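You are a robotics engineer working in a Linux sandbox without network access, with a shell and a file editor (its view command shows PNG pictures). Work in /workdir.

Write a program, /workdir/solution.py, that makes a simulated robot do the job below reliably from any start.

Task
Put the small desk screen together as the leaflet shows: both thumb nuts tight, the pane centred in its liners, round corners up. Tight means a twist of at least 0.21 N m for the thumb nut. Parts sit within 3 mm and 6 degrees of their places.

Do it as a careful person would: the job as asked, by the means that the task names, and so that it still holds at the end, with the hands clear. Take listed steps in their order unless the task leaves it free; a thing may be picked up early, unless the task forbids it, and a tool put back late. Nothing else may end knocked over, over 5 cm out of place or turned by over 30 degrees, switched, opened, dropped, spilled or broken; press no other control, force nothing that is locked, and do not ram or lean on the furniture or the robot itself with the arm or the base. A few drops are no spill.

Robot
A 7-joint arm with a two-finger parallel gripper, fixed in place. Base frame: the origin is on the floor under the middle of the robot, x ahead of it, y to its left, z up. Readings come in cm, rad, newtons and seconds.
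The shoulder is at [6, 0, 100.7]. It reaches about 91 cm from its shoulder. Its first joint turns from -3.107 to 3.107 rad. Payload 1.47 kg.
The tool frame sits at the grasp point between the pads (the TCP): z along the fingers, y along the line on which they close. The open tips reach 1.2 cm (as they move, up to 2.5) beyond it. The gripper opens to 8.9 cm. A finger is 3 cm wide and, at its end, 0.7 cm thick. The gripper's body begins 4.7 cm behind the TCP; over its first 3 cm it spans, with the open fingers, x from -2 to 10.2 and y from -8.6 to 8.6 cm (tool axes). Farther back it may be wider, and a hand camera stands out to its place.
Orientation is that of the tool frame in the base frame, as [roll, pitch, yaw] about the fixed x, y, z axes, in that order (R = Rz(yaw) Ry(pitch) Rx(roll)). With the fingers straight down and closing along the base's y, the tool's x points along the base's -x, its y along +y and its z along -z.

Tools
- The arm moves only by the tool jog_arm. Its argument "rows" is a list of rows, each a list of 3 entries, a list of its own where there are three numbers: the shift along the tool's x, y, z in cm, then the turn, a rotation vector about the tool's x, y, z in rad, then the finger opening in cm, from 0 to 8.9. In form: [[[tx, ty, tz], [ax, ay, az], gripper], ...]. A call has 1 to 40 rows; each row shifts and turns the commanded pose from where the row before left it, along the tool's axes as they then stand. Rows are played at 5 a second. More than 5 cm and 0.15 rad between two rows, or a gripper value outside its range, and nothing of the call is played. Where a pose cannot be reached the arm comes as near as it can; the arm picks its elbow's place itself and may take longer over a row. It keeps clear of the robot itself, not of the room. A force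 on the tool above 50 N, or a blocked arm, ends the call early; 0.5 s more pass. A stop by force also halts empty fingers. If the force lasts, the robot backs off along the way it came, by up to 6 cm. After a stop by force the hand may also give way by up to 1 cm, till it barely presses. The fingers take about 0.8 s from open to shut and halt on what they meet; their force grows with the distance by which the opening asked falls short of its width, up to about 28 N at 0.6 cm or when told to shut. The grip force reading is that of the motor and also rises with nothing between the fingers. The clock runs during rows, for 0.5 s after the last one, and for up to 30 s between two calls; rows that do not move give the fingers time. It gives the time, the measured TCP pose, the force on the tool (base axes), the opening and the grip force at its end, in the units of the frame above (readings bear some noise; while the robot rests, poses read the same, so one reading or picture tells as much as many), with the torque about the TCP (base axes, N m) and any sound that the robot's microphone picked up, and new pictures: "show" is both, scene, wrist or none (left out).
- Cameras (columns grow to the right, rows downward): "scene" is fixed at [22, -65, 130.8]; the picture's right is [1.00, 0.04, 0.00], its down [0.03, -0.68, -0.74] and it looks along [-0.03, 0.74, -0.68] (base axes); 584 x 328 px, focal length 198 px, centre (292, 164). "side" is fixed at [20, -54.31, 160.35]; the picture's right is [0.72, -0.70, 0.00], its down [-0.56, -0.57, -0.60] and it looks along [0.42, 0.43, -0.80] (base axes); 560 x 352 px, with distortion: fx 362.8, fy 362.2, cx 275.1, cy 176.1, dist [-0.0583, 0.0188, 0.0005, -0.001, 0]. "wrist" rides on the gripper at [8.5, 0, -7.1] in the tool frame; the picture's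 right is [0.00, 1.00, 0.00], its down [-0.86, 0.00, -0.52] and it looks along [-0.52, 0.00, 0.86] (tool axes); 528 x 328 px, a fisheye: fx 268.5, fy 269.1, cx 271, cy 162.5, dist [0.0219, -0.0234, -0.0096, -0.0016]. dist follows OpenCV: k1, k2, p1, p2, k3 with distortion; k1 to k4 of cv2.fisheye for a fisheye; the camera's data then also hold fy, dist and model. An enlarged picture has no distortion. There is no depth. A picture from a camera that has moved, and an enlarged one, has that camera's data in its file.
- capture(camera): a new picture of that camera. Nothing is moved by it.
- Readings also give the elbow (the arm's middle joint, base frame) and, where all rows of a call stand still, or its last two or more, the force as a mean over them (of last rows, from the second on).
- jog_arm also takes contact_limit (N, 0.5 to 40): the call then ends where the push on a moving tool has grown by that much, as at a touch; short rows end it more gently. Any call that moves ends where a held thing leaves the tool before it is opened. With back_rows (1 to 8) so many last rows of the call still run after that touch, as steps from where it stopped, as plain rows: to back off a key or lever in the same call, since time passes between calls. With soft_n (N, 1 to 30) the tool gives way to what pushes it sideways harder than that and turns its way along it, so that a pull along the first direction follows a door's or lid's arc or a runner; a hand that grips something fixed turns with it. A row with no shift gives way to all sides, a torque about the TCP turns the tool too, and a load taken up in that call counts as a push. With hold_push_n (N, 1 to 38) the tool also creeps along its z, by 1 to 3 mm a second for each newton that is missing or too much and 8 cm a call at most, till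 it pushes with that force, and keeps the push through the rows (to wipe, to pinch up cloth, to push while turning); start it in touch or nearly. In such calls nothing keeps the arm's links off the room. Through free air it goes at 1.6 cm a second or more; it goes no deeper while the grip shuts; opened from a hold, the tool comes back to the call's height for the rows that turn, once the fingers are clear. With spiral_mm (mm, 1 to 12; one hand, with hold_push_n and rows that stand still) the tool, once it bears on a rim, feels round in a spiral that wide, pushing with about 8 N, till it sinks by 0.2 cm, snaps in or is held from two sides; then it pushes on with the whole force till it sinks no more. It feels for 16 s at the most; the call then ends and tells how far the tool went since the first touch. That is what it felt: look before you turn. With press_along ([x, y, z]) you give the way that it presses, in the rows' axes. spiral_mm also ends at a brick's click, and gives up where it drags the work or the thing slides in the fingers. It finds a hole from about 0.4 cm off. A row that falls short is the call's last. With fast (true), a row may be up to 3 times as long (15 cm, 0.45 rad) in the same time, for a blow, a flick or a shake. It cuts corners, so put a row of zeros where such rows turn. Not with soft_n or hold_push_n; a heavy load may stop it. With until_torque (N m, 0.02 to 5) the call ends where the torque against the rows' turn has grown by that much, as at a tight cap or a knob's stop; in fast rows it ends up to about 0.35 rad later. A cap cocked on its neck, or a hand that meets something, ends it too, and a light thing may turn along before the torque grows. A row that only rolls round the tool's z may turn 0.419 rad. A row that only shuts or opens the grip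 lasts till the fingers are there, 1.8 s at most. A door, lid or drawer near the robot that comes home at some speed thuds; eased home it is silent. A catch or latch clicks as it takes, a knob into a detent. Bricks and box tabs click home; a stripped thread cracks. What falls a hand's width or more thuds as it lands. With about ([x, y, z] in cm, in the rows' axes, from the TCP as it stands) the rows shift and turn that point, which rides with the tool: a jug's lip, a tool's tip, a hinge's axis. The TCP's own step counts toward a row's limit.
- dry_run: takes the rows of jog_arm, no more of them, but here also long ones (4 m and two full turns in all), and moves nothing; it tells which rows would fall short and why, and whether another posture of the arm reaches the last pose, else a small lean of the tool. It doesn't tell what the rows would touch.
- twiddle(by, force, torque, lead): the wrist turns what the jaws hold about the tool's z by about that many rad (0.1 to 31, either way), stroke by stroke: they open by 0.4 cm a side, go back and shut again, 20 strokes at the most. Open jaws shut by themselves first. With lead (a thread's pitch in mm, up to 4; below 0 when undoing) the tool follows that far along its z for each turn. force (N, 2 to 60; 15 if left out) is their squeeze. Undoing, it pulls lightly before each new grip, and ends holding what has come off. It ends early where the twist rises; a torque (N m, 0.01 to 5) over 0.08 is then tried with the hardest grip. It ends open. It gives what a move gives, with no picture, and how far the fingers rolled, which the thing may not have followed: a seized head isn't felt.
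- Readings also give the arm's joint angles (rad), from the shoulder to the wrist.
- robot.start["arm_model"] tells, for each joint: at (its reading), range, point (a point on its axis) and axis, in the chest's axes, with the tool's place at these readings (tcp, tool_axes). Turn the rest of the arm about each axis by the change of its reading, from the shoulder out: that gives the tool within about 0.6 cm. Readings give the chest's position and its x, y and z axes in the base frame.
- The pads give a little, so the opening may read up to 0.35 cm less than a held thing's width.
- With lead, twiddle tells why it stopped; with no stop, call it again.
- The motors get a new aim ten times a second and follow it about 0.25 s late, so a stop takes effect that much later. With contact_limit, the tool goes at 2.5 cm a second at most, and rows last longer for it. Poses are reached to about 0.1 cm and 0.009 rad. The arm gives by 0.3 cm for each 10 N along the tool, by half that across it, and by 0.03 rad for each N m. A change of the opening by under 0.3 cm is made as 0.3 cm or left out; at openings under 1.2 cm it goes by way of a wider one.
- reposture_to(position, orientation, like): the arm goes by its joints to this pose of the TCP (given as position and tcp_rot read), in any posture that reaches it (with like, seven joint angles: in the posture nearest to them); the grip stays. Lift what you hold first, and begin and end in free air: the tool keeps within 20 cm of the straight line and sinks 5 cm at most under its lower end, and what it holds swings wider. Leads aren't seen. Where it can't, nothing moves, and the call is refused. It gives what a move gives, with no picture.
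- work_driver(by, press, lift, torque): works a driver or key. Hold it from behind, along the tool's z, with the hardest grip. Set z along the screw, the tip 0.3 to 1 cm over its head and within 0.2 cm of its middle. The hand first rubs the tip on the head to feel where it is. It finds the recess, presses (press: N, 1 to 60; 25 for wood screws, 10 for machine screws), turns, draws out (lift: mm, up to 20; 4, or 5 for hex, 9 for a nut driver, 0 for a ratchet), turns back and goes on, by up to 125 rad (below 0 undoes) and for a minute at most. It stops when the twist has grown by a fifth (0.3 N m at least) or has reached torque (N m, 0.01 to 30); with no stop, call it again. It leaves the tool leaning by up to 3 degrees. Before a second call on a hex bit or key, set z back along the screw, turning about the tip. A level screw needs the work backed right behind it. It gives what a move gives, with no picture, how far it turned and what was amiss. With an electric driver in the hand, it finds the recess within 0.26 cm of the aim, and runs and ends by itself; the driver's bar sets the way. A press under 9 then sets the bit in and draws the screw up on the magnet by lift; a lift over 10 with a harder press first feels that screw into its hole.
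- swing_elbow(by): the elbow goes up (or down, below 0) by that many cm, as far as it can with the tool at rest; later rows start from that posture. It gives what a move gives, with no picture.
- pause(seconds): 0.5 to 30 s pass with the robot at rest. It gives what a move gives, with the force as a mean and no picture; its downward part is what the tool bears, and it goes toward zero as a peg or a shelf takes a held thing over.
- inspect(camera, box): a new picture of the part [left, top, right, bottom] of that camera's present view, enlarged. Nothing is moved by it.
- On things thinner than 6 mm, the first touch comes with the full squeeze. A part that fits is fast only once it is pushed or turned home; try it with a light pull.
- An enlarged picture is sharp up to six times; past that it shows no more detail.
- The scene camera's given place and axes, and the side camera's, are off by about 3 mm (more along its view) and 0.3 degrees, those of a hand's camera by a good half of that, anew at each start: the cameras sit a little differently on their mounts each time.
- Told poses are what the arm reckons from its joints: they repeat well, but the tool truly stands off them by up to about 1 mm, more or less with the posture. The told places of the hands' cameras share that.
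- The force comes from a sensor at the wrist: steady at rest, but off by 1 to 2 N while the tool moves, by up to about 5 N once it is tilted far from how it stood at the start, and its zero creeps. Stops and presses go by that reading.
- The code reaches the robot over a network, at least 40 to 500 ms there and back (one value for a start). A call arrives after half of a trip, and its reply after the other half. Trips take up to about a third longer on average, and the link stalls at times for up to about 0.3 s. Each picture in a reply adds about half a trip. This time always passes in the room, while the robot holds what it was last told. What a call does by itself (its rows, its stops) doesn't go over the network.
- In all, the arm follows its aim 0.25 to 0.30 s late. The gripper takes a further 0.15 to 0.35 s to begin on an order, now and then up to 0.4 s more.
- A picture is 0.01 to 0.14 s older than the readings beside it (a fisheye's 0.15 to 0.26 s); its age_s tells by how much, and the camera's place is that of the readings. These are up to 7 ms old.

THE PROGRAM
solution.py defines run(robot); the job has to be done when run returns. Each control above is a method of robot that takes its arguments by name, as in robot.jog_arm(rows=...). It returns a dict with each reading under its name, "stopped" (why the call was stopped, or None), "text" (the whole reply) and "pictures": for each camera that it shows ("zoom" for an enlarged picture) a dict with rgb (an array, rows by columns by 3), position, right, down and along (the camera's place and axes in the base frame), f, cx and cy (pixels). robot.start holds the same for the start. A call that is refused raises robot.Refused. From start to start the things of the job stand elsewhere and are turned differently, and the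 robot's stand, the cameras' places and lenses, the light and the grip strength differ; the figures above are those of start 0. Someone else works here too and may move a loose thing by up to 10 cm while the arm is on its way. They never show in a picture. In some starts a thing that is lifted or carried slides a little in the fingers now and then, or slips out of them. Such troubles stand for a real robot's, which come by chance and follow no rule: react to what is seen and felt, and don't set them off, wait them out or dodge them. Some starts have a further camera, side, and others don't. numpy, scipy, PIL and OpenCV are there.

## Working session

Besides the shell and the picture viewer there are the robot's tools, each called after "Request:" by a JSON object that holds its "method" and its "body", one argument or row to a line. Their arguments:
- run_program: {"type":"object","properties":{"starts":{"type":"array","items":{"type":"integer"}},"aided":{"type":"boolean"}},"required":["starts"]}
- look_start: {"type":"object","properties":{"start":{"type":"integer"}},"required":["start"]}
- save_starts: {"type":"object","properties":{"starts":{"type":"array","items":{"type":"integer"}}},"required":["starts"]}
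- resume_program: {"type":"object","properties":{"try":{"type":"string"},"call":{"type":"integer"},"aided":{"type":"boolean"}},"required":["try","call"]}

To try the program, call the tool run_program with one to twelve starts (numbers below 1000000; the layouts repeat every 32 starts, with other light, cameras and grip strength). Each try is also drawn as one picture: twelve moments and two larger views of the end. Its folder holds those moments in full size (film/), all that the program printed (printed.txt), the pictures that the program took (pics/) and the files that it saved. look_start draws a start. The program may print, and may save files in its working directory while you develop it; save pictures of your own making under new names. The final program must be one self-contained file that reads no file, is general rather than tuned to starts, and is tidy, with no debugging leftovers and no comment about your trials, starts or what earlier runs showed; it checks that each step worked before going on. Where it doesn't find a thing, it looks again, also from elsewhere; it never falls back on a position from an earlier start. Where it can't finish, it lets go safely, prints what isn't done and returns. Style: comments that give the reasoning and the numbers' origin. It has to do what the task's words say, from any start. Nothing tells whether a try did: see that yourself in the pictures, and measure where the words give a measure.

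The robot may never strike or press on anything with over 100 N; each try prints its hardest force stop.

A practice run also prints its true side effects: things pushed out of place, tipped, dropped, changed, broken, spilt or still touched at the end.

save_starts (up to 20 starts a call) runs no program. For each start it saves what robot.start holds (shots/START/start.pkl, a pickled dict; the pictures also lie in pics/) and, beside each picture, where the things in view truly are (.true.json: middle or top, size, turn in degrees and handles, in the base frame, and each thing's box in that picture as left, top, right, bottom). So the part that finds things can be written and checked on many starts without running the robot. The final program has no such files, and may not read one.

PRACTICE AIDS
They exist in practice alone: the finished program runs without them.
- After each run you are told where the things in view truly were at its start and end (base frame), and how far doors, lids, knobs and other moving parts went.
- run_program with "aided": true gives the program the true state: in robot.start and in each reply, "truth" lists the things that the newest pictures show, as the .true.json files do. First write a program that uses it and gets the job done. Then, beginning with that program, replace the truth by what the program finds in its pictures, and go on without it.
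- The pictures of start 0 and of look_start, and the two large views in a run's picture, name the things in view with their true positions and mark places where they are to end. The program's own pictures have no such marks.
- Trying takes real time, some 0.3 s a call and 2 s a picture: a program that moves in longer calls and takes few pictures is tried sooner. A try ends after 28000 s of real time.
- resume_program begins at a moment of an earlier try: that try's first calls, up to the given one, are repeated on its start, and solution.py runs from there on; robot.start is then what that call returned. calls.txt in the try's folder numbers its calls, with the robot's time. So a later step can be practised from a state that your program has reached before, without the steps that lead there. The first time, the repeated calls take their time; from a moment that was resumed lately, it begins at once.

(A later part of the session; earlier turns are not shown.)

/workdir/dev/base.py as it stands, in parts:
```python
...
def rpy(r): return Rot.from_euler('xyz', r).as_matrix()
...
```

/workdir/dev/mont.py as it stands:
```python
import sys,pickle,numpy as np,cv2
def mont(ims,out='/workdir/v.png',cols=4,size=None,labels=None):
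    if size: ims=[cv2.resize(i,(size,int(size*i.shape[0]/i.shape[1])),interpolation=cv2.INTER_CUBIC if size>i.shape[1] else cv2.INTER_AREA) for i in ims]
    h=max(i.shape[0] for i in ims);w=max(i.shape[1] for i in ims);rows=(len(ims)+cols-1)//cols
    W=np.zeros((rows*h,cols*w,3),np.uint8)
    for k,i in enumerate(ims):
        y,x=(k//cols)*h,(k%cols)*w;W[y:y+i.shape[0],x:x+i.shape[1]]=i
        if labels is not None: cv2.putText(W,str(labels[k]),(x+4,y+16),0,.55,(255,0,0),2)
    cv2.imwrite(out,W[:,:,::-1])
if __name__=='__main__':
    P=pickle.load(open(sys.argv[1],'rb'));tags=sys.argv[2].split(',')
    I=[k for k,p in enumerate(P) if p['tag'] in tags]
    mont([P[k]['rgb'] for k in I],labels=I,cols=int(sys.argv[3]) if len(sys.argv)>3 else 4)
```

View /workdir/v.png

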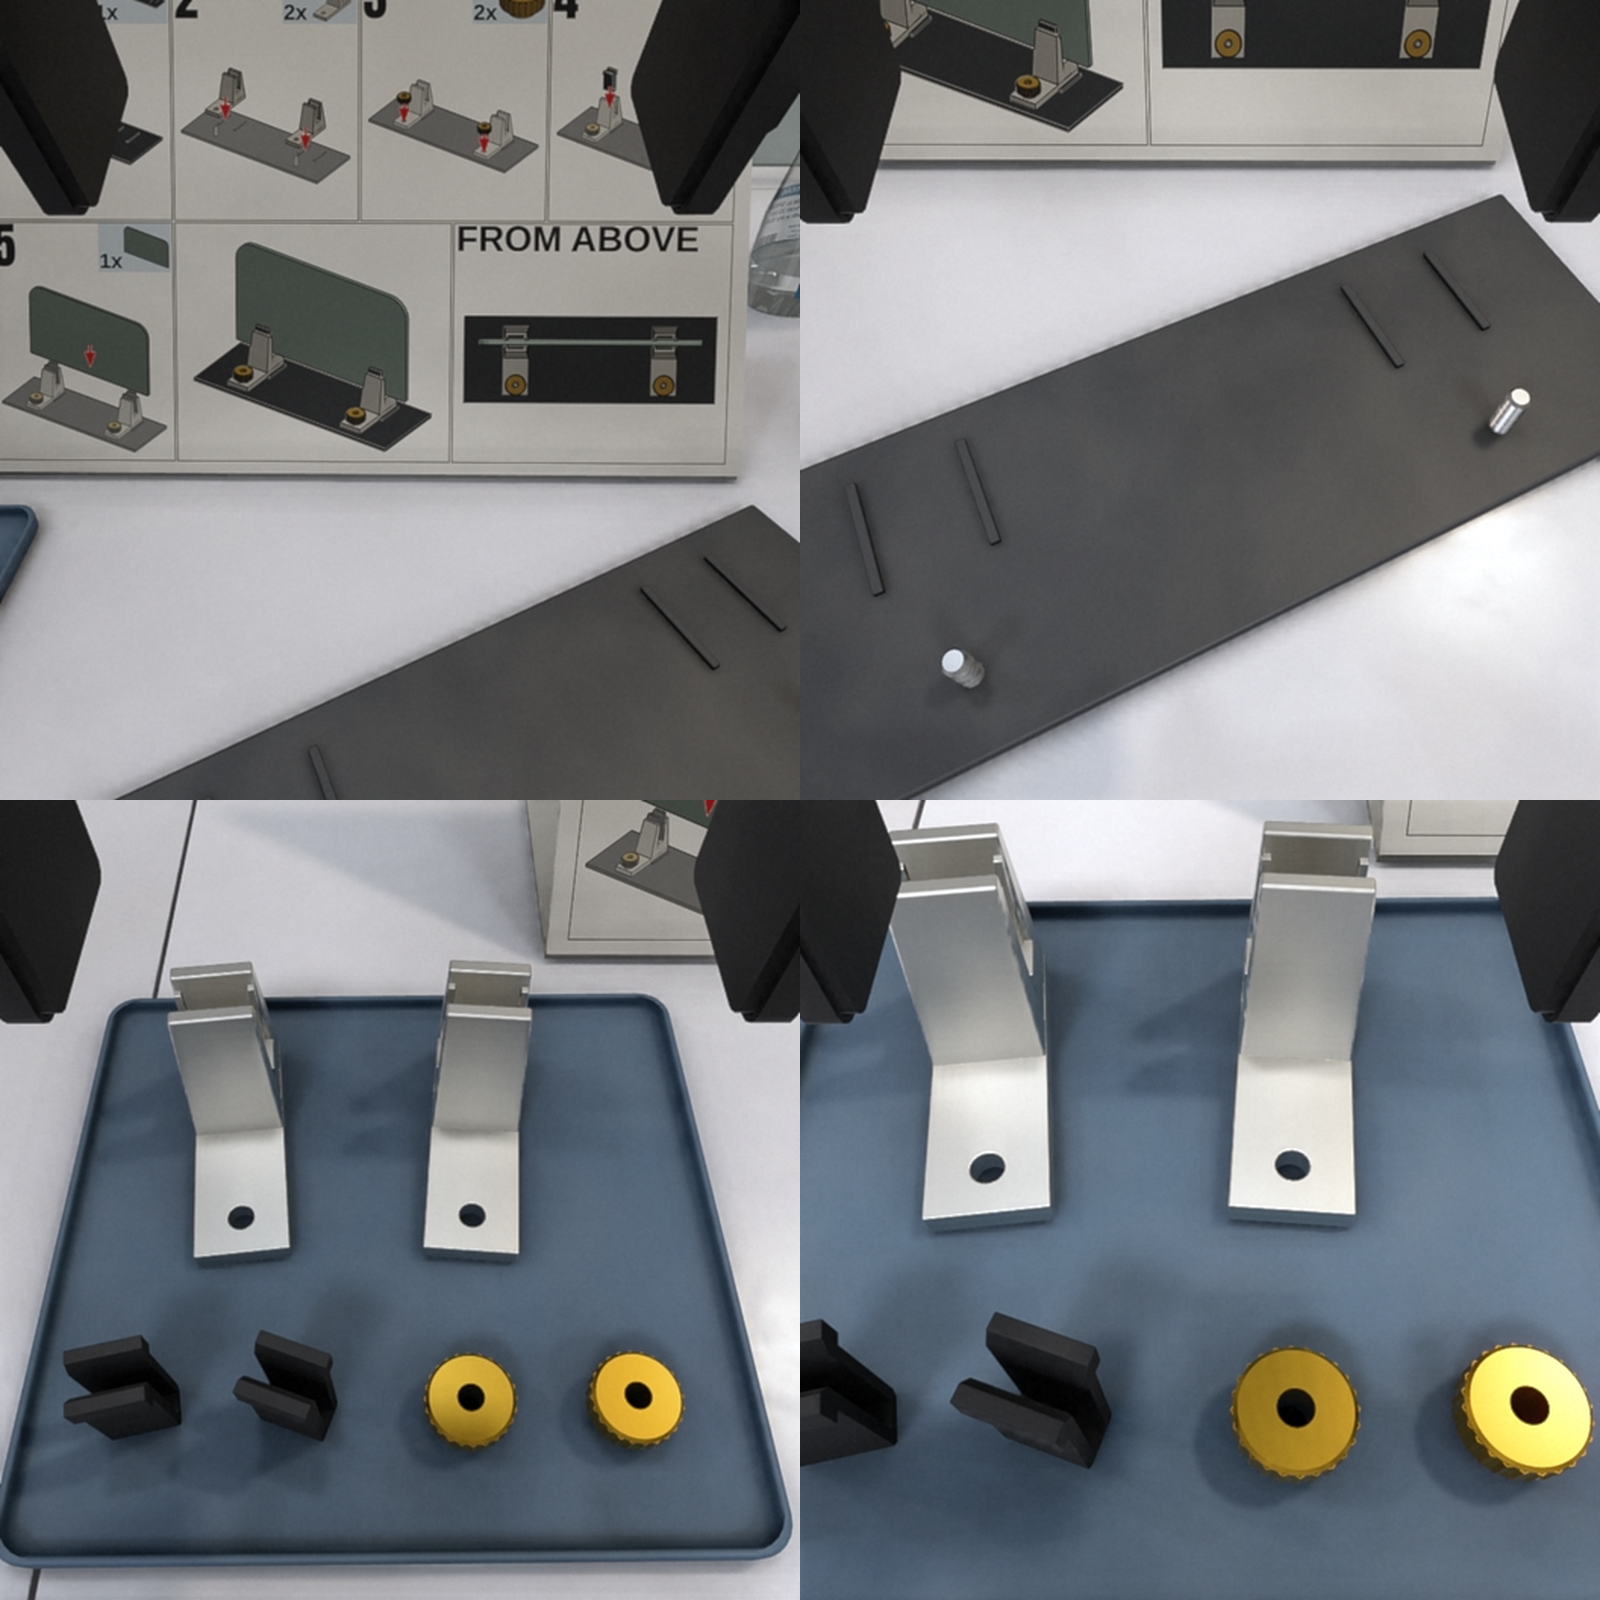

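```bash
cd /workdir; sed 's/wrist_torque[^;]*;//; s/chest position.*\]\]//; s/width[^;]*; grip_force[^;]*;//' runs/004_start0/printed.txt | cut -c1-520 | head -24
```

```text
go [ 55  10 100] | t: 2.4; position: [54.98, 10.07, 99.99]; tcp_rot: [-3.14, -0.002, 3.141]; wrist_force: [0.2, -0.1, -0.4];   joint angles: [0.958, 0.115, -0.794, 1.847, 0.087, 1.216, -3.004]; elbow: [13.11, 3.58, 129.4]; joints allow a turn about the tool's z of: [6.283, 0.0]; 
go [58.   13.   86.56] | t: 4.1; position: [57.99, 13.14, 86.65]; tcp_rot: [-3.138, 0.597, -3.138]; wrist_force: [-1.0, 1.0, 0.5];   joint angles: [1.107, 0.236, -0.869, 2.443, -0.272, -0.031, -2.564]; elbow: [14.09, 7.3, 128.4]; joints allow a turn about the tool's z of: [6.283, -1.047]; 
go [65.16 13.   88.52] | t: 8.4; position: [65.08, 12.97, 88.45]; tcp_rot: [3.138, 0.002, 3.14]; wrist_force: [0.0, 0.1, -0.1];   joint angles: [0.469, 0.548, -0.321, 1.56, 0.192, 1.061, -3.042]; elbow: [24.2, 7.4, 123.09]; joints allow a turn about the tool's z of: [6.283, 0.0]; 
go [70.23 13.   87.18] | t: 12.7; position: [68.03, 12.92, 87.62]; tcp_rot: [3.138, -0.309, -3.14]; wrist_force: [0.7, 0.2, -0.2];   joint angles: [0.244, 1.133, -0.229, 0.527, 0.25, 1.801, -3.009]; elbow: [34.09, 5.81, 108.5]; out of reach, approached as far as the arm can: row 3 (row 3: the arm is stretched; short by 0.9 cm and 0.07 rad); joints allow a turn about the tool's z of: [6.109, 0.0]; 
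go [70.23 13.   95.  ] | t: 16.4; position: [66.74, 12.96, 93.24]; tcp_rot: [3.138, -0.309, -3.14]; wrist_force: [0.9, 0.0, 0.0];   joint angles: [0.222, 1.14, -0.213, 0.344, 0.246, 1.969, -2.979]; elbow: [34.29, 5.21, 108.31]; out of reach, approached as far as the arm can: row 2 (row 2: the arm is stretched; short by 2.0 cm and 0.0 rad); joints allow a turn about the tool's z of: [6.109, -0.175]; 
go [63.71  9.61 95.  ] | t: 19.1; position: [60.32, 9.56, 92.09]; tcp_rot: [-2.99, 0.429, -2.288]; wrist_force: [-0.7, 0.2, -0.5];   joint angles: [-1.25, 0.983, 1.597, 2.136, -1.229, 0.862, -3.058]; elbow: [18.61, -21.42, 117.09]; joints allow a turn about the tool's z of: [6.283, 0.0]; 
go [63.71  9.61 87.53] | t: 20.3; position: [61.8, 9.58, 84.77]; tcp_rot: [-2.992, 0.428, -2.288]; wrist_force: [-0.4, 0.1, -0.2];   joint angles: [-1.133, 1.028, 1.382, 2.108, -1.379, 0.738, -2.997]; elbow: [21.48, -21.01, 115.0]; joints allow a turn about the tool's z of: [6.283, 0.0]; 
go [66.36  4.03 86.56] | t: 23.1; position: [61.95, 9.11, 84.71]; tcp_rot: [-2.992, 0.442, -2.236]; wrist_force: [-0.7, -0.1, -0.3];   joint angles: [-1.176, 1.225, 1.477, 2.1, -1.489, 0.883, -3.06]; elbow: [21.51, -23.6, 110.2]; out of reach, approached as far as the arm can: row 1 (row 1: joint 7 at its end (1 is at the shoulder); short by 0.6 cm and 0.07 rad); joints allow a turn about the tool's z of: [6.283, 0.0]; 
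go [66.91 11.68 87.66] | t: 26.8; position: [66.03, 13.74, 84.62]; tcp_rot: [-3.005, -0.032, -2.311]; wrist_force: [-0.3, 0.4, 0.2];   joint angles: [-0.604, 1.386, 1.611, 1.515, -1.522, 1.662, -3.063]; elbow: [32.69, -12.01, 106.3]; out of reach, approached as far as the arm can: row 5 (row 5: joint 7 at its end (1 is at the shoulder); short by 1.7 cm and 0.122 rad); joints allow a turn about the tool's z of: [6.109, 0.0]; 
go [67.23 16.22 87.18] | t: 29.6; position: [66.12, 13.64, 84.65]; tcp_rot: [-3.004, -0.044, -2.319]; wrist_force: [-0.3, 0.4, 0.5];   joint angles: [-0.59, 1.381, 1.606, 1.497, -1.517, 1.674, -3.063]; elbow: [32.8, -11.59, 106.4]; out of reach, approached as far as the arm can: row 1 (row 1: joint 7 at its end (1 is at the shoulder); short by 1.1 cm and 0.105 rad); joints allow a turn about the tool's z of: [6.109, 0.0]; 
go [67.23 16.22 97.  ] | t: 32.8; position: [62.26, 11.26, 93.32]; tcp_rot: [-3.004, -0.042, -2.32]; wrist_force: [-0.2, -0.1, 0.3];   joint angles: [-0.716, 1.288, 1.768, 1.609, -1.412, 1.805, -3.047]; elbow: [30.4, -14.39, 109.91]; joints allow a turn about the tool's z of: [6.283, 0.0]; 
go [60 20 97] | t: 35.8; position: [58.67, 18.5, 93.7]; tcp_rot: [2.698, 0.173, 2.463]; wrist_force: [-0.6, -0.1, -0.5];   joint angles: [-0.993, 1.449, 1.831, 2.108, -1.599, 1.339, -1.342]; elbow: [26.01, -21.49, 105.6]; joints allow a turn about the tool's z of: [4.363, -1.571]; 
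go [60. 20. 97.] | t: 36.7; position: [58.66, 18.6, 93.7]; tcp_rot: [2.691, 0.166, 2.463]; wrist_force: [-0.7, 0.1, -0.4]; mean force: [-0.47, 0.05, -0.32];   joint angles: [-0.995, 1.454, 1.831, 2.11, -1.599, 1.332, -1.34]; elbow: [26.01, -21.52, 105.5]; joints allow a turn about the tool's z of: [4.363, -1.571]; 
go [61.71 24.39 95.  ] | t: 38.8; position: [63.05, 21.23, 94.1]; tcp_rot: [2.71, 0.082, 1.615]; wrist_force: [-0.6, 0.0, -0.3];   joint angles: [-0.682, 1.251, 1.735, 1.836, -1.644, 1.527, -0.447]; elbow: [30.7, -13.41, 110.7]; joints allow a turn about the tool's z of: [3.491, -2.618]; 
go [61.71 24.39 87.53] | t: 39.8; position: [65.91, 23.06, 87.53]; tcp_rot: [2.71, 0.082, 1.618]; wrist_force: [-1.4, 0.3, 0.7];   joint angles: [-0.583, 1.34, 1.606, 1.752, -1.763, 1.45, -0.436]; elbow: [32.71, -11.29, 107.61]; joints allow a turn about the tool's z of: [3.665, -2.618]; 
go [64.49 28.16 85.73] | t: 44.0; position: [70.78, 24.44, 87.98]; tcp_rot: [2.939, 0.162, 0.925]; wrist_force: [-0.3, 0.4, 0.6];   joint angles: [0.066, 1.34, 1.487, 0.712, -1.587, 1.817, -0.202]; elbow: [34.21, 7.1, 106.99]; joints allow a turn about the tool's z of: [3.142, -2.793]; 
go [64.49 28.16 97.  ] | t: 47.6; position: [66.26, 21.94, 97.98]; tcp_rot: [2.939, 0.164, 0.925]; wrist_force: [-0.2, 0.7, 0.4];   joint angles: [-0.133, 1.182, 1.625, 0.984, -1.494, 1.974, -0.113]; elbow: [33.5, 1.6, 112.1]; joints allow a turn about the tool's z of: [3.142, -2.793]; 
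go [60  0 97] | t: 50.8; position: [48.52, 3.6, 85.2]; tcp_rot: [2.7, 0.171, 2.465]; wrist_force: [-0.5, 0.0, -0.3];   joint angles: [-1.676, 1.709, 1.7, 2.587, -1.698, 1.312, -1.592]; elbow: [8.11, -29.5, 97.3]; joints allow a turn about the tool's z of: [4.712, -1.396]; 
go [ 55.47 -15.71  85.42] | t: 52.6; position: [44.29, -0.51, 74.84]; tcp_rot: [2.588, 0.653, 2.503]; wrist_force: [-1.5, 0.9, 0.2];   joint angles: [-2.138, 1.662, 0.991, 2.805, -2.723, 0.82, -1.716]; elbow: [-5.79, -26.81, 95.18]; out of reach, approached as far as the arm can: row 6 (row 6: the arm would meet the robot's body; short by 0.4 cm and 0.017 rad); joints allow a turn about the tool's z of: [0.873, -2.618]; ; stops so far: 1, the hardest at 52 N; stopped in row 6: the force on the tool passed its limit
go [ 64.08 -12.07  86.62] | t: 55.3; position: [44.59, -0.83, 75.17]; tcp_rot: [2.689, 0.405, 2.601]; wrist_force: [-1.2, 1.3, 0.5];   joint angles: [-2.012, 1.597, 1.22, 2.738, -2.185, 0.92, -1.838]; elbow: [-2.02, -28.51, 98.09]; joints allow a turn about the tool's z of: [5.061, -2.967]; ; stops so far: 2, the hardest at 65 N; stopped in row 3: the force on the tool passed its limit at 65 N (the readings are from after the stop); the commanded pose is now the measured one
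go [ 61.22 -11.99  86.52] | t: 58.6; position: [43.5, 1.57, 73.82]; tcp_rot: [2.323, 0.213, 1.847]; wrist_force: [-1.8, 1.0, 0.0];   joint angles: [-2.169, 1.777, 0.855, 2.855, -2.913, 0.965, -0.991]; elbow: [-6.5, -25.3, 91.3]; joints allow a turn about the tool's z of: [0.349, -3.665]; ; stops so far: 2, the hardest at 65 N
go [ 61.22 -11.99  95.  ] | t: 61.2; position: [39.98, 1.37, 77.03]; tcp_rot: [2.325, 0.217, 1.848]; wrist_force: [-1.7, 1.2, 0.0];   joint angles: [-2.323, 1.637, 0.878, 3.007, -2.859, 0.911, -1.014]; elbow: [-10.91, -23.9, 95.42]; out of reach, approached as far as the arm can: row 2 (row 2: the arm would meet the robot's body; short by 1.0 cm and 0.0 rad); joints allow a turn about the tool's z of: [0.698, 0.0]; ; stops so far: 2, the hardest at 65 N
go [ 63.92 -33.84  95.  ] | t: 62.3; position: [38.63, -0.76, 75.2]; tcp_rot: [2.309, 0.332, 1.866]; wrist_force: [-1.6, 1.6, -0.2];   joint angles: [-2.367, 1.527, 0.792, 2.986, -3.058, 0.796, -1.0]; elbow: [-12.39, -23.32, 98.29]; out of reach, approached as far as the arm can: row 2 (row 2: joint 5 at its end (1 is at the shoulder); short by 3.1 cm and 0.122 rad); joints allow a turn about the tool's z of: [0.175, -2.094]; ; stops so far: 2, the hardest at 65 N
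go [ 63.92 -33.84  85.42] | t: 63.2; position: [39.25, -0.32, 74.64]; tcp_rot: [2.313, 0.321, 1.869]; wrist_force: [-2.2, 1.1, 0.0];   joint angles: [-2.409, 1.639, 0.716, 2.967, -3.054, 0.834, -1.124]; elbow: [-13.22, -22.01, 94.79]; out of reach, approached as far as the arm can: row 1 (row 1: joint 5 at its end (1 is at the shoulder); short by 2.2 cm and 0.0 rad); joints allow a turn about the tool's z of: [0.175, -2.269]; ; stops so far: 2, the hardest at 65 N
```

```bash
cd /workdir; cat > t.py <<'E'
import pickle,numpy as np,sys
sys.path.insert(0,'dev')
from base import *
from mont import mont
np.set_printoptions(precision=3,suppress=True,linewidth=200)
ims=[];sc=[]
for i in range(32):
    s=pickle.load(open(f'shots/{i}/start.pkl','rb'));w=s['pictures']['wrist'];R=rpy(s['tcp_rot'])
    c=s['pictures']['scene']
    print(i,(R.T@(w['position']-s['position'])).round(2),R.T@w['along'],(R.T@w['right']).round(2),w['rgb'].shape[:2],w['f'],w.get('model'),s['chest position'][2],np.round(s['joint angles'],1),'|',c['position'].round(0),c['f'],c.get('model'))
    ims.append(w['rgb']);sc.append(c['rgb'])
mont(ims[:20],cols=4,labels=range(32))
E
python3 t.py
```

```text
0 [ 8.53 -0.08 -7.06] [-0.518  0.     0.856] [0. 1. 0.] (328, 528) 268.5 fisheye 100.71 [ 1.1 -0.3 -0.5  2.1 -0.2  1.3 -2.5] | [ 22. -65. 131.] 198.2 None
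1 [ 8.45 -0.04 -7.06] [-0.519 -0.002  0.855] [-0.  1.  0.] (328, 528) 268.5 fisheye 100.7 [-0.7 -0.1 -0.   2.   0.   1.2  2.4] | [ 40. -50. 147.] 203.7 None
2 [ 8.45 -0.09 -7.1 ] [-0.517  0.002  0.856] [ 0.  1. -0.] (328, 528) 268.5 fisheye 100.71 [ 1.4 -0.8 -0.9  2.  -0.6  1.6 -2.6] | [  5.  50. 131.] 230.5 None
3 [ 8.6  -0.   -7.06] [-0.518 -0.002  0.855] [-0.  1.  0.] (328, 528) 268.5 fisheye 100.7 [-0.8 -0.2  0.3  2.   0.1  1.3  2.6] | [  5.  50. 147.] 200.3 None
4 [ 8.43 -0.05 -7.07] [-0.517  0.002  0.856] [ 0.  1. -0.] (328, 528) 268.5 fisheye 100.7 [-0.8 -0.3  0.3  2.1  0.1  1.3  2.7] | [  5. -65. 131.] 203.0 None
5 [ 8.62  0.04 -7.1 ] [-0.516 -0.001  0.856] [-0.  1.  0.] (328, 528) 268.5 fisheye 100.7 [ 0.5  0.   0.1  1.9 -0.   1.3 -2.5] | [  5. -65. 147.] 238.4 None
6 [ 8.44 -0.02 -7.04] [-0.52   0.002  0.854] [ 0.  1. -0.] (328, 528) 268.5 fisheye 100.7 [-0.4  0.  -0.1  1.9  0.   1.2  2.7] | [  5. -65. 147.] 190.1 None
7 [ 8.49  0.08 -7.05] [-0.517 -0.001  0.856] [-0.  1.  0.] (328, 528) 268.5 fisheye 100.7 [ 1.2 -0.4 -0.5  2.  -0.2  1.5 -2.4] | [ 40. -50. 131.] 202.6 None
8 [ 8.44 -0.05 -7.07] [-0.516  0.001  0.856] [ 0.  1. -0.] (328, 528) 268.5 fisheye 100.69 [-0.7 -0.2  0.1  2.1  0.   1.3  2.5] | [  5.  50. 131.] 197.9 None
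9 [ 8.43 -0.02 -7.09] [-0.518 -0.002  0.855] [-0.  1.  0.] (328, 528) 268.5 fisheye 100.71 [ 1.2 -0.4 -0.7  2.2 -0.3  1.3 -2.5] | [  5. -65. 131.] 241.7 None
10 [ 8.45 -0.03 -7.04] [-0.517 -0.001  0.856] [-0.  1.  0.] (328, 528) 268.5 fisheye 100.71 [ 1.3 -0.8 -0.8  2.1 -0.5  1.7 -2.4] | [  5.  50. 131.] 239.6 None
11 [ 8.48  0.07 -7.09] [-0.517  0.     0.856] [-0.  1. -0.] (328, 528) 268.5 fisheye 100.7 [-1.8 -0.7  1.1  2.   0.6  1.6  2.3] | [ 40.  65. 131.] 253.7 None
12 [ 8.45  0.01 -7.07] [-0.517  0.001  0.856] [ 0.  1. -0.] (328, 528) 268.5 fisheye 100.69 [ 1.7 -0.6 -1.1  2.2 -0.5  1.3 -2.3] | [ 22. -50. 147.] 247.6 None
13 [ 8.53  0.11 -7.05] [-0.518 -0.     0.855] [0. 1. 0.] (328, 528) 268.5 fisheye 100.71 [ 1.6 -0.6 -1.1  2.1 -0.5  1.4 -2.4] | [  5. -65. 131.] 200.5 None
14 [ 8.4   0.04 -7.06] [-0.517  0.001  0.856] [-0.  1. -0.] (328, 528) 268.5 fisheye 100.7 [ 1.   0.1  0.   1.8  0.   1.2 -2.1] | [ 40.  65. 147.] 235.6 None
15 [ 8.47 -0.09 -7.07] [-0.517 -0.001  0.856] [0. 1. 0.] (328, 528) 268.5 fisheye 100.71 [ 1.   0.1  0.   1.8  0.   1.3 -2.1] | [  5. -50. 131.] 194.8 None
16 [ 8.53  0.05 -7.07] [-0.516 -0.     0.857] [-0.  1.  0.] (328, 528) 268.5 fisheye 100.7 [-1.7 -0.8  1.1  2.1  0.7  1.5  2.3] | [  5.  65. 147.] 213.7 None
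17 [ 8.47  0.1  -7.06] [-0.517  0.001  0.856] [-0.  1. -0.] (328, 528) 268.5 fisheye 100.72 [ 1.1 -0.1  0.   2.   0.   1.2 -2.1] | [  5. -65. 131.] 177.1 None
18 [ 8.49 -0.04 -7.06] [-0.517  0.001  0.856] [ 0.  1. -0.] (328, 528) 268.5 fisheye 100.71 [ 1.2 -0.6 -0.6  2.2 -0.3  1.5 -2.5] | [ 40. -50. 131.] 195.6 None
19 [ 8.59  0.07 -7.07] [-0.518  0.001  0.855] [ 0.  1. -0.] (328, 528) 268.5 fisheye 100.69 [ 1.2 -0.5 -0.6  2.2 -0.2  1.3 -2.4] | [  5. -50. 131.] 267.5 None
20 [ 8.47  0.04 -7.05] [-0.517  0.002  0.856] [ 0.  1. -0.] (328, 528) 268.5 fisheye 100.71 [ 1.3 -0.8 -0.9  2.1 -0.6  1.6 -2.6] | [  5. -65. 131.] 261.9 None
21 [ 8.6  -0.03 -7.06] [-0.518 -0.002  0.855] [-0.  1.  0.] (328, 528) 268.5 fisheye 100.71 [ 1.1 -0.4  0.1  2.2  0.   1.2 -2. ] | [ 40.  65. 147.] 204.0 None
22 [ 8.46 -0.01 -7.06] [-0.518 -0.001  0.856] [-0.  1.  0.] (328, 528) 268.5 fisheye 100.71 [ 1.5 -0.7 -1.   2.1 -0.6  1.5 -2.4] | [ 22.  65. 131.] 247.0 None
23 [ 8.42  0.03 -7.09] [-0.519 -0.001  0.855] [0. 1. 0.] (328, 528) 268.5 fisheye 100.7 [-1.8 -0.8  1.1  2.1  0.7  1.5  2.2] | [ 22.  50. 131.] 175.9 None
24 [ 8.51  0.1  -7.09] [-0.517  0.003  0.856] [ 0.  1. -0.] (328, 528) 268.5 fisheye 100.71 [ 1.1 -0.4  0.   2.1  0.   1.5 -2. ] | [  5. -65. 131.] 234.0 None
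25 [ 8.53  0.04 -7.08] [-0.517 -0.     0.856] [-0.  1. -0.] (328, 528) 268.5 fisheye 100.71 [ 1.3 -0.6 -0.7  2.4 -0.4  1.3 -2.4] | [  5.  65. 131.] 209.5 None
26 [ 8.6  -0.03 -7.08] [-0.518  0.     0.855] [-0.  1. -0.] (328, 528) 268.5 fisheye 100.72 [-0.7  0.  -0.   1.8  0.   1.4  2.4] | [  5.  65. 131.] 223.3 None
27 [ 8.6  -0.04 -7.07] [-0.519  0.001  0.855] [ 0.  1. -0.] (328, 528) 268.5 fisheye 100.68 [-0.8 -0.2  0.4  2.2  0.1  1.2  2.7] | [  5.  65. 131.] 215.2 None
28 [ 8.5  -0.08 -7.06] [-0.516  0.003  0.856] [ 0.  1. -0.] (328, 528) 268.5 fisheye 100.7 [-1.7 -0.8  1.   1.9  0.6  1.7  2.4] | [  5. -50. 131.] 220.4 None
29 [ 8.55 -0.08 -7.07] [-0.518  0.001  0.856] [-0.  1. -0.] (328, 528) 268.5 fisheye 100.69 [ 1.6 -0.8 -1.1  2.2 -0.7  1.4 -2.4] | [  5.  50. 131.] 201.0 None
30 [ 8.59  0.02 -7.06] [-0.518  0.001  0.856] [ 0.  1. -0.] (328, 528) 268.5 fisheye 100.69 [ 1.1 -0.7 -0.5  2.3 -0.3  1.4 -2.4] | [ 40.  50. 147.] 212.8 None
31 [ 8.58  0.01 -7.07] [-0.518  0.     0.855] [0. 1. 0.] (328, 528) 268.5 fisheye 100.71 [ 1.6 -0.7 -1.   2.  -0.6  1.6 -2.4] | [ 22. -50. 131.] 204.5 None
```

View /workdir/v.png

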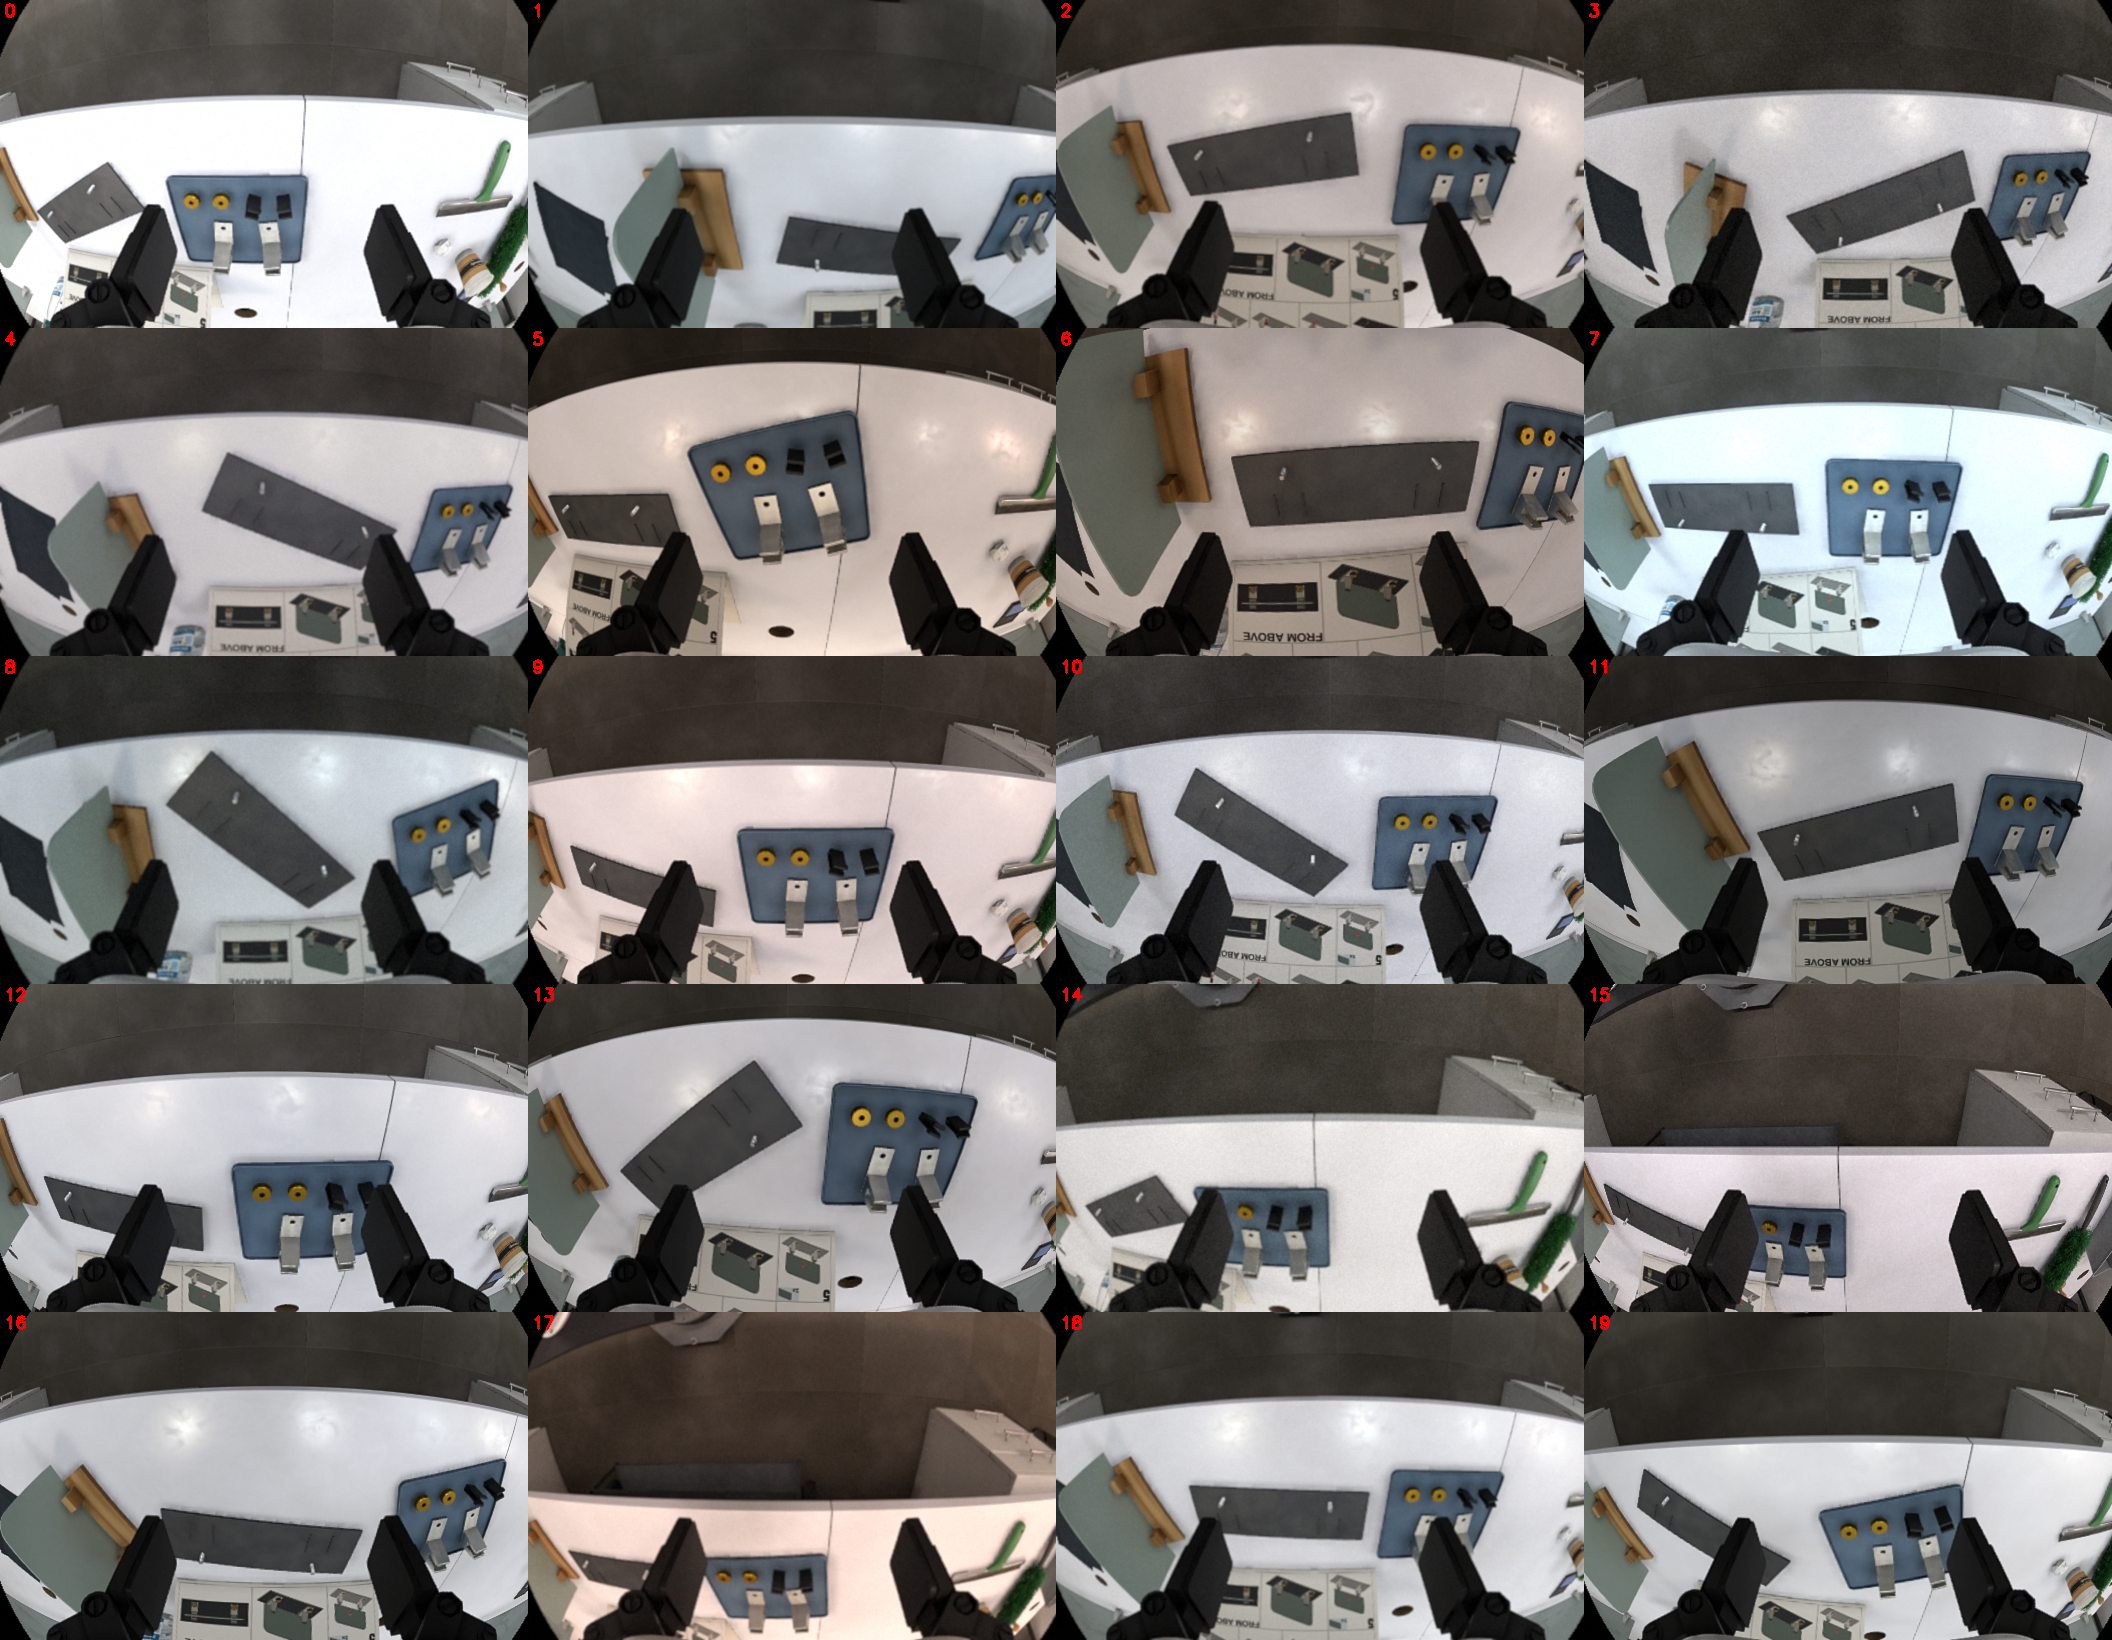

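```bash
cd /workdir; cat > dev/base.py <<'E'
import numpy as np, cv2, pickle
from scipy.spatial.transform import Rotation as Rot
np.set_printoptions(precision=3,suppress=True,linewidth=200)
def rpy(r): return Rot.from_euler('xyz', r).as_matrix()
def rv(v): return Rot.from_rotvec(v).as_matrix()
def Rz(a): return rv([0,0,a])
def wrap(a): return (a+np.pi)%(2*np.pi)-np.pi
DOWN = np.diag([-1.,1.,-1.])
def down(yaw=0., pitch=0.):
    return Rz(yaw) @ rv([0,-pitch,0]) @ DOWN
SH=np.array([6,0,100.7])
def phi(p,R):
    w=R.T@(SH-p); return np.arctan2(w[1],w[0])%(2*np.pi)
def stretch(p,R):
    w=R.T@(SH-p); return np.hypot(np.hypot(w[0],w[1])-7.6,w[2]+24.7)
def azim(p): return np.arctan2(p[1],p[0]-6)
class Arm:
    def __init__(s, robot):
        s.r=robot; s.g=8.9; s.note(robot.start)
    def note(s,o):
        s.last=o; s.p=np.array(o['position'],float); s.R=rpy(o['tcp_rot']); s.q=np.array(o['joint angles']); return o
    def rows(s,p,R,g,step=4.,turn=.14,slack=.5):
        f0=np.pi-s.q[6]; f0+=wrap(phi(s.p,s.R)-f0); f1=phi(p,R)
        near=f0+wrap(f1-f0)
        if -slack<near<2*np.pi+slack: f1=near
        want=f1-f0+wrap(azim(p)-azim(s.p))
        M=R@s.R.T; yaw=np.arctan2(M[1,0]-M[0,1],M[0,0]+M[1,1]); yaw=want+wrap(yaw-want)
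        rest=Rot.from_matrix(s.R.T@Rz(-yaw)@R).as_rotvec(); d=p-s.p
        n=max(1,int(np.ceil(max(np.linalg.norm(d)/step,(abs(yaw)+np.linalg.norm(rest))/turn))))
        out=[];Rc=s.R
        for i in range(1,n+1):
            Rn=Rz(yaw*i/n)@s.R@rv(rest*i/n)
            out.append([(Rc.T@d/n).tolist(),Rot.from_matrix(Rc.T@Rn).as_rotvec().tolist(),g]); Rc=Rn
        return out
    def say(s,tag):
        o=s.last;t=o['text'].replace('\n','; ')
        extra=[x for x in t.split('; ') if not x.startswith(('t:','position','tcp_rot','wrist_','width','grip_f','joint','elbow','chest'))]
        print(f"{tag} t={o['t']} p={o['position']} r={o['tcp_rot']} F={o['wrist_force']} T={o['wrist_torque']} w={o['width']} gf={o['grip_force']} q={np.round(s.q,2).tolist()}",extra,o['stopped'])
    def go(s,p,R=None,g=None,step=4.,fix=0,slack=.5,**k):
        p=np.array(p,float);R=s.R if R is None else R; s.g=s.g if g is None else g
        assert stretch(p,R)<64.5,('reach',p,stretch(p,R))
        for j in range(fix+1):
            rows=s.rows(p,R,s.g,step,slack=slack)
            for i in range(0,len(rows),40):
                o=s.note(s.r.jog_arm(rows=rows[i:i+40],**k))
                if o['stopped'] or 'out of reach' in o['text']: break
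            s.say(f'go{j} err={np.round(p-s.p,2)} {Rot.from_matrix(s.R.T@R).as_rotvec()}')
            if o['stopped'] and not k or 'out of reach' in o['text']: raise RuntimeError('short')
        return o
    def grip(s,g,n=1):
        s.g=g; s.note(s.r.jog_arm(rows=[[[0,0,0],[0,0,0],g]]*n)); s.say('grip')
    def repost(s,p,R):
        p=np.array(p,float)
        s.note(s.r.reposture_to(position=p.tolist(),orientation=Rot.from_matrix(R).as_euler('xyz').tolist(),like=[float(azim(p)),0.2,0,1.7,0,1.2,float(np.clip(np.pi-phi(p,R),-3,3))])); s.say('repost')
CAM_P=np.array([8.5,0,-7.1]); CAM_A=np.array([-0.517,0,0.856])
def project(c,X):
    X=np.atleast_2d(X).astype(float)-c['position']
    x=X@c['right'];y=X@c['down'];z=X@c['along']
    if c.get('model')=='fisheye':
        r=np.hypot(x,y);th=np.arctan2(r,z);k=c['dist']
        td=th*(1+k[0]*th**2+k[1]*th**4+k[2]*th**6+k[3]*th**8);s=td/np.maximum(r,1e-9)
        return np.c_[c['f']*x*s+c['cx'],c['fy']*y*s+c['cy']]
    return np.c_[c['f']*x/z+c['cx'],c.get('fy',c['f'])*y/z+c['cy']]
def view_pose(target,yaw,pitch,dist,off=0.):
    R=down(yaw,pitch); a=Rot.from_rotvec([0,off,0]).apply(CAM_A)
    return np.array(target)-R@(CAM_P+a*dist),R
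class Rec:
    def __init__(s,a): s.a=a;s.P=[]
    def keep(s,o,cam,tag,b=None):
        p=o['pictures'][cam];p['tag']=tag;p['tcp']=(s.a.p.copy(),s.a.R.copy());p['width']=s.a.last['width'];p['box']=b;p['truth']=o.get('truth');s.P.append(p);return p
    def cap(s,tag,cam='wrist'): return s.keep(s.a.r.capture(camera=cam),cam,tag)
    def box(s,tag,b,cam='wrist'): return s.keep(s.a.r.inspect(camera=cam,box=b),'zoom',tag,b)
    def zoom(s,tag,X,rad):
        a=s.a;R=a.R;c=dict(a.r.start['pictures']['wrist'])
        c['position']=a.p+R@CAM_P;c['along']=R@CAM_A;c['right']=R[:,1];c['down']=np.cross(c['along'],c['right'])
        u,v=project(c,X)[0];h=min(160,max(44,268*rad/np.linalg.norm(np.array(X)-c['position'])))
        u=np.clip(u,h,528-h);v=np.clip(v,h,328-h)
        return s.box(tag,[int(u-h),int(v-h),int(u+h),int(v+h)])
    def save(s): pickle.dump(s.P,open('P.pkl','wb'))
def run(robot):
    a=Arm(robot);rec=Rec(a)
    try: main(robot,a,rec)
    finally: rec.save()
E
cat dev/base.py > solution.py; cat >> solution.py <<'E'
def main(robot,a,rec):
    zoom=rec.zoom
    def look(T,yaw,pitch,d,off=0):
        p,R=view_pose(T,yaw,pitch,d,off)
        if stretch(p,R)>63.5: print('skip',T,yaw,pitch,stretch(p,R));return False
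        if abs(Rot.from_matrix(a.R.T@R).magnitude())>.8:
            a.go([58,a.p[1],93],slack=0);a.go([58,p[1],93],R,slack=0)
        a.go(p,R,fix=1,slack=0);return True
    C=[71.9,11.1,78.6];C2=[71.8,20.1,78.6];L=[61.8,17.3,77.6];L2=[61.8,22.3,77.6];N=[61.9,11.8,76.2]
    a.repost([52,15,100],down(0))
    for yaw,pitch,d in [(0,0.6,22),(0,0,20),(0,-0.3,19),(-0.8,0.3,22),(-1.5,0.6,24),(-1.5,-0.5,19),(-3.1,-0.5,19),(-3.1,0,20),(2.3,0,20),(1.5,0.7,22),(1.5,-.4,19)]:
        if look([67,13,78.5],yaw,pitch,d):
            zoom('clamp',C,6);zoom('top',[73.8,10.9,81],2.5);zoom('liner',L,3);zoom('nut',N,2)
    a.go([58,0,95]);a.go([58,-15,95],down(1.5,0))
    ax=np.array([np.cos(np.radians(-65)),np.sin(np.radians(-65)),0]);ay=np.array([-ax[1],ax[0],0]);PC=np.array([67.2,-21.6,75.5])
    for s in (-1,1):
        for yaw,pitch,d in [(1.5,0,20),(0.4,0.5,22),(0.4,0,20)]:
            T=PC+s*10*ax
            if look(T+[0,0,1],yaw,pitch,d):
                zoom('plate',T,8);zoom('stud',T-ay*3.4+[0,0,1.2],2)
    a.go([55,-25,102],down(0,0))
    for yaw,pitch,d in [(0,0.3,36),(0.7,0.4,38)]:
        T=np.array([62,-48.5,86]);p,R=view_pose(T,yaw,pitch,d)
        if stretch(p,R)>63.5: print('skip');continue
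        a.go(p,R,fix=1)
        zoom('pane',T,19);zoom('paneA',T+[-13,-1,5],5);zoom('paneB',T+[13,1,5],5);zoom('stand',T+[0,0,-8],12)
    a.go([50,-20,105],down(0,0));a.go([45,0,105],down(3.14,0))
    for g in (8.9,6,3.4,2,0):
        a.grip(g,3);rec.cap('fing')
E
```

```text
(no output)
```

Request:
{"method": "run_program", "body": {
  "starts": [0]
}}

```text
start 0: the program ran to its end; ended at 108 s after 106 calls; force stops 0; side effects: none; picture: runs/005_start0/film.png
truly, at the start (base frame, cm): screen foot plate middle [67.2, -21.6, 76.5], turned -65.0 degrees; screen clamp middle [71.8, 20.1, 78.6], turned -84.0 degrees; clamp liner middle [61.8, 22.3, 77.6], turned -78.0 degrees; screen clamp middle [71.9, 11.1, 78.6], turned -95.0 degrees; clamp liner middle [61.8, 17.3, 77.6], turned -110.0 degrees; frosted pane middle [62.0, -48.5, 84.7], turned 4.0 degrees; thumb nut middle [61.9, 11.8, 76.2], turned -90.0 degrees; thumb nut middle [61.9, 6.6, 76.2], turned -90.0 degrees; parts tray middle [68.3, 14.3, 75.5], turned -90.0 degrees
truly, at the end (base frame, cm): screen foot plate middle [67.2, -21.6, 76.5], turned -65.0 degrees; screen clamp middle [71.8, 20.1, 78.6], turned -84.0 degrees; clamp liner middle [61.8, 22.3, 77.6], turned -78.0 degrees; screen clamp middle [71.9, 11.1, 78.6], turned -95.0 degrees; clamp liner middle [61.8, 17.3, 77.6], turned -110.0 degrees; frosted pane middle [62.0, -48.5, 84.7], turned 4.0 degrees; thumb nut middle [61.9, 11.8, 76.2], turned -90.0 degrees; thumb nut middle [61.9, 6.6, 76.2], turned -90.0 degrees; parts tray middle [68.3, 14.3, 75.5], turned -90.0 degrees
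truly, parts that move: spray trigger turns from 0 (shut) to 19 (open) degrees: -0 at the start, -0 to -0 on the way, -0 at the end
  0.006] t=82.5 p=[64.11, -33.71, 85.42] r=[-3.138, 0.494, -2.735] F=[-0.8, 0.3, -0.2] T=[-0.02, -0.11, -0.03] w=8.89 gf=0.1 q=[-0.6, 0.65, -0.04, 1.56, 0.66, 0.77, 1.67] [] None
go1 err=[0.07 0.2  0.05] [-0.     0.006 -0.003] t=84.2 p=[63.85, -34.04, 85.37] r=[3.14, 0.506, -2.745] F=[-0.4, -0.2, 0.1] T=[0.02, -0.06, 0.01] w=8.89 gf=0.1 q=[-0.61, 0.64, -0.04, 1.57, 0.67, 0.77, 1.66] [] None
skip [ 71.426 -30.663  76.5  ] 0.4 0 64.30420045064987
go0 err=[-0.03  0.09 -0.08] [ 0.002  0.    -0.006] t=86.7 p=[55.03, -25.09, 102.08] r=[3.14, 0.0, 3.136] F=[0.6, -0.5, 0.1] T=[0.08, 0.09, 0.01] w=8.89 gf=0.1 q=[-0.21, 0.26, -0.31, 1.57, 0.08, 1.32, 2.62] [] None
go0 err=[-0.19 -0.02 -0.02] [ 0.004 -0.003  0.008] t=88.8 p=[45.52, -48.48, 105.69] r=[3.14, 0.297, -3.133] F=[-0.2, -0.3, 0.4] T=[0.05, -0.03, 0.02] w=8.89 gf=0.1 q=[-0.65, 0.41, -0.43, 1.34, 0.44, 1.3, 2.0] [] None
go1 err=[ 0.1  -0.01 -0.03] [ 0.001  0.005 -0.003] t=89.7 p=[45.23, -48.49, 105.7] r=[3.14, 0.305, 3.138] F=[-0.5, 0.2, 0.3] T=[-0.02, -0.05, 0.01] w=8.89 gf=0.1 q=[-0.65, 0.4, -0.44, 1.36, 0.45, 1.28, 2.0] [] None
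skip
go0 err=[0.03 0.04 0.15] [-0.007 -0.    -0.002] t=92.7 p=[49.97, -20.04, 104.85] r=[-3.135, 0.0, 3.14] F=[0.4, 0.1, 0.1] T=[0.0, 0.05, 0.01] w=8.89 gf=0.1 q=[-0.17, 0.01, -0.26, 1.8, -0.0, 1.33, 2.72] [] None
go0 err=[ 0.   -0.01 -0.08] [0.002 0.003 0.004] t=98.0 p=[45.0, 0.01, 105.08] r=[3.14, 0.003, 0.002] F=[0.2, 0.1, 0.2] T=[0.0, 0.03, 0.01] w=8.89 gf=0.0 q=[0.2, -0.3, -0.17, 2.1, -0.05, 1.34, 0.05] [] None
grip t=99.2 p=[45.02, 0.0, 105.07] r=[3.142, 0.003, 0.0] F=[0.4, -0.1, 0.3] T=[0.02, 0.05, 0.01] w=8.89 gf=0.1 q=[0.2, -0.3, -0.17, 2.1, -0.05, 1.34, 0.05] ['mean force: [0.25, -0.1, 0.17]'] None
grip t=101.5 p=[45.02, 0.0, 105.08] r=[3.142, 0.003, 0.0] F=[0.2, -0.1, 0.1] T=[0.02, 0.03, 0.01] w=5.98 gf=0.1 q=[0.2, -0.3, -0.17, 2.1, -0.05, 1.34, 0.05] ['mean force: [0.27, -0.08, 0.15]'] None
grip t=103.6 p=[45.02, 0.0, 105.08] r=[3.142, 0.003, 0.0] F=[0.3, 0.0, 0.2] T=[0.01, 0.03, 0.01] w=3.39 gf=0.0 q=[0.2, -0.3, -0.17, 2.1, -0.05, 1.34, 0.05] ['mean force: [0.31, -0.1, 0.14]'] None
grip t=105.4 p=[45.02, 0.0, 105.08] r=[3.142, 0.003, 0.0] F=[0.3, 0.1, 0.2] T=[-0.02, 0.04, 0.01] w=1.99 gf=0.0 q=[0.2, -0.3, -0.17, 2.1, -0.05, 1.34, 0.05] ['mean force: [0.36, -0.09, 0.17]'] None
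grip t=107.5 p=[45.02, 0.0, 105.08] r=[3.142, 0.003, 0.0] F=[0.2, 0.2, 0.0] T=[-0.02, 0.02, 0.01] w=0.0 gf=22.5 q=[0.2, -0.3, -0.17, 2.1, -0.05, 1.34, 0.05] ['mean force: [0.4, -0.01, 0.13]'] None
```

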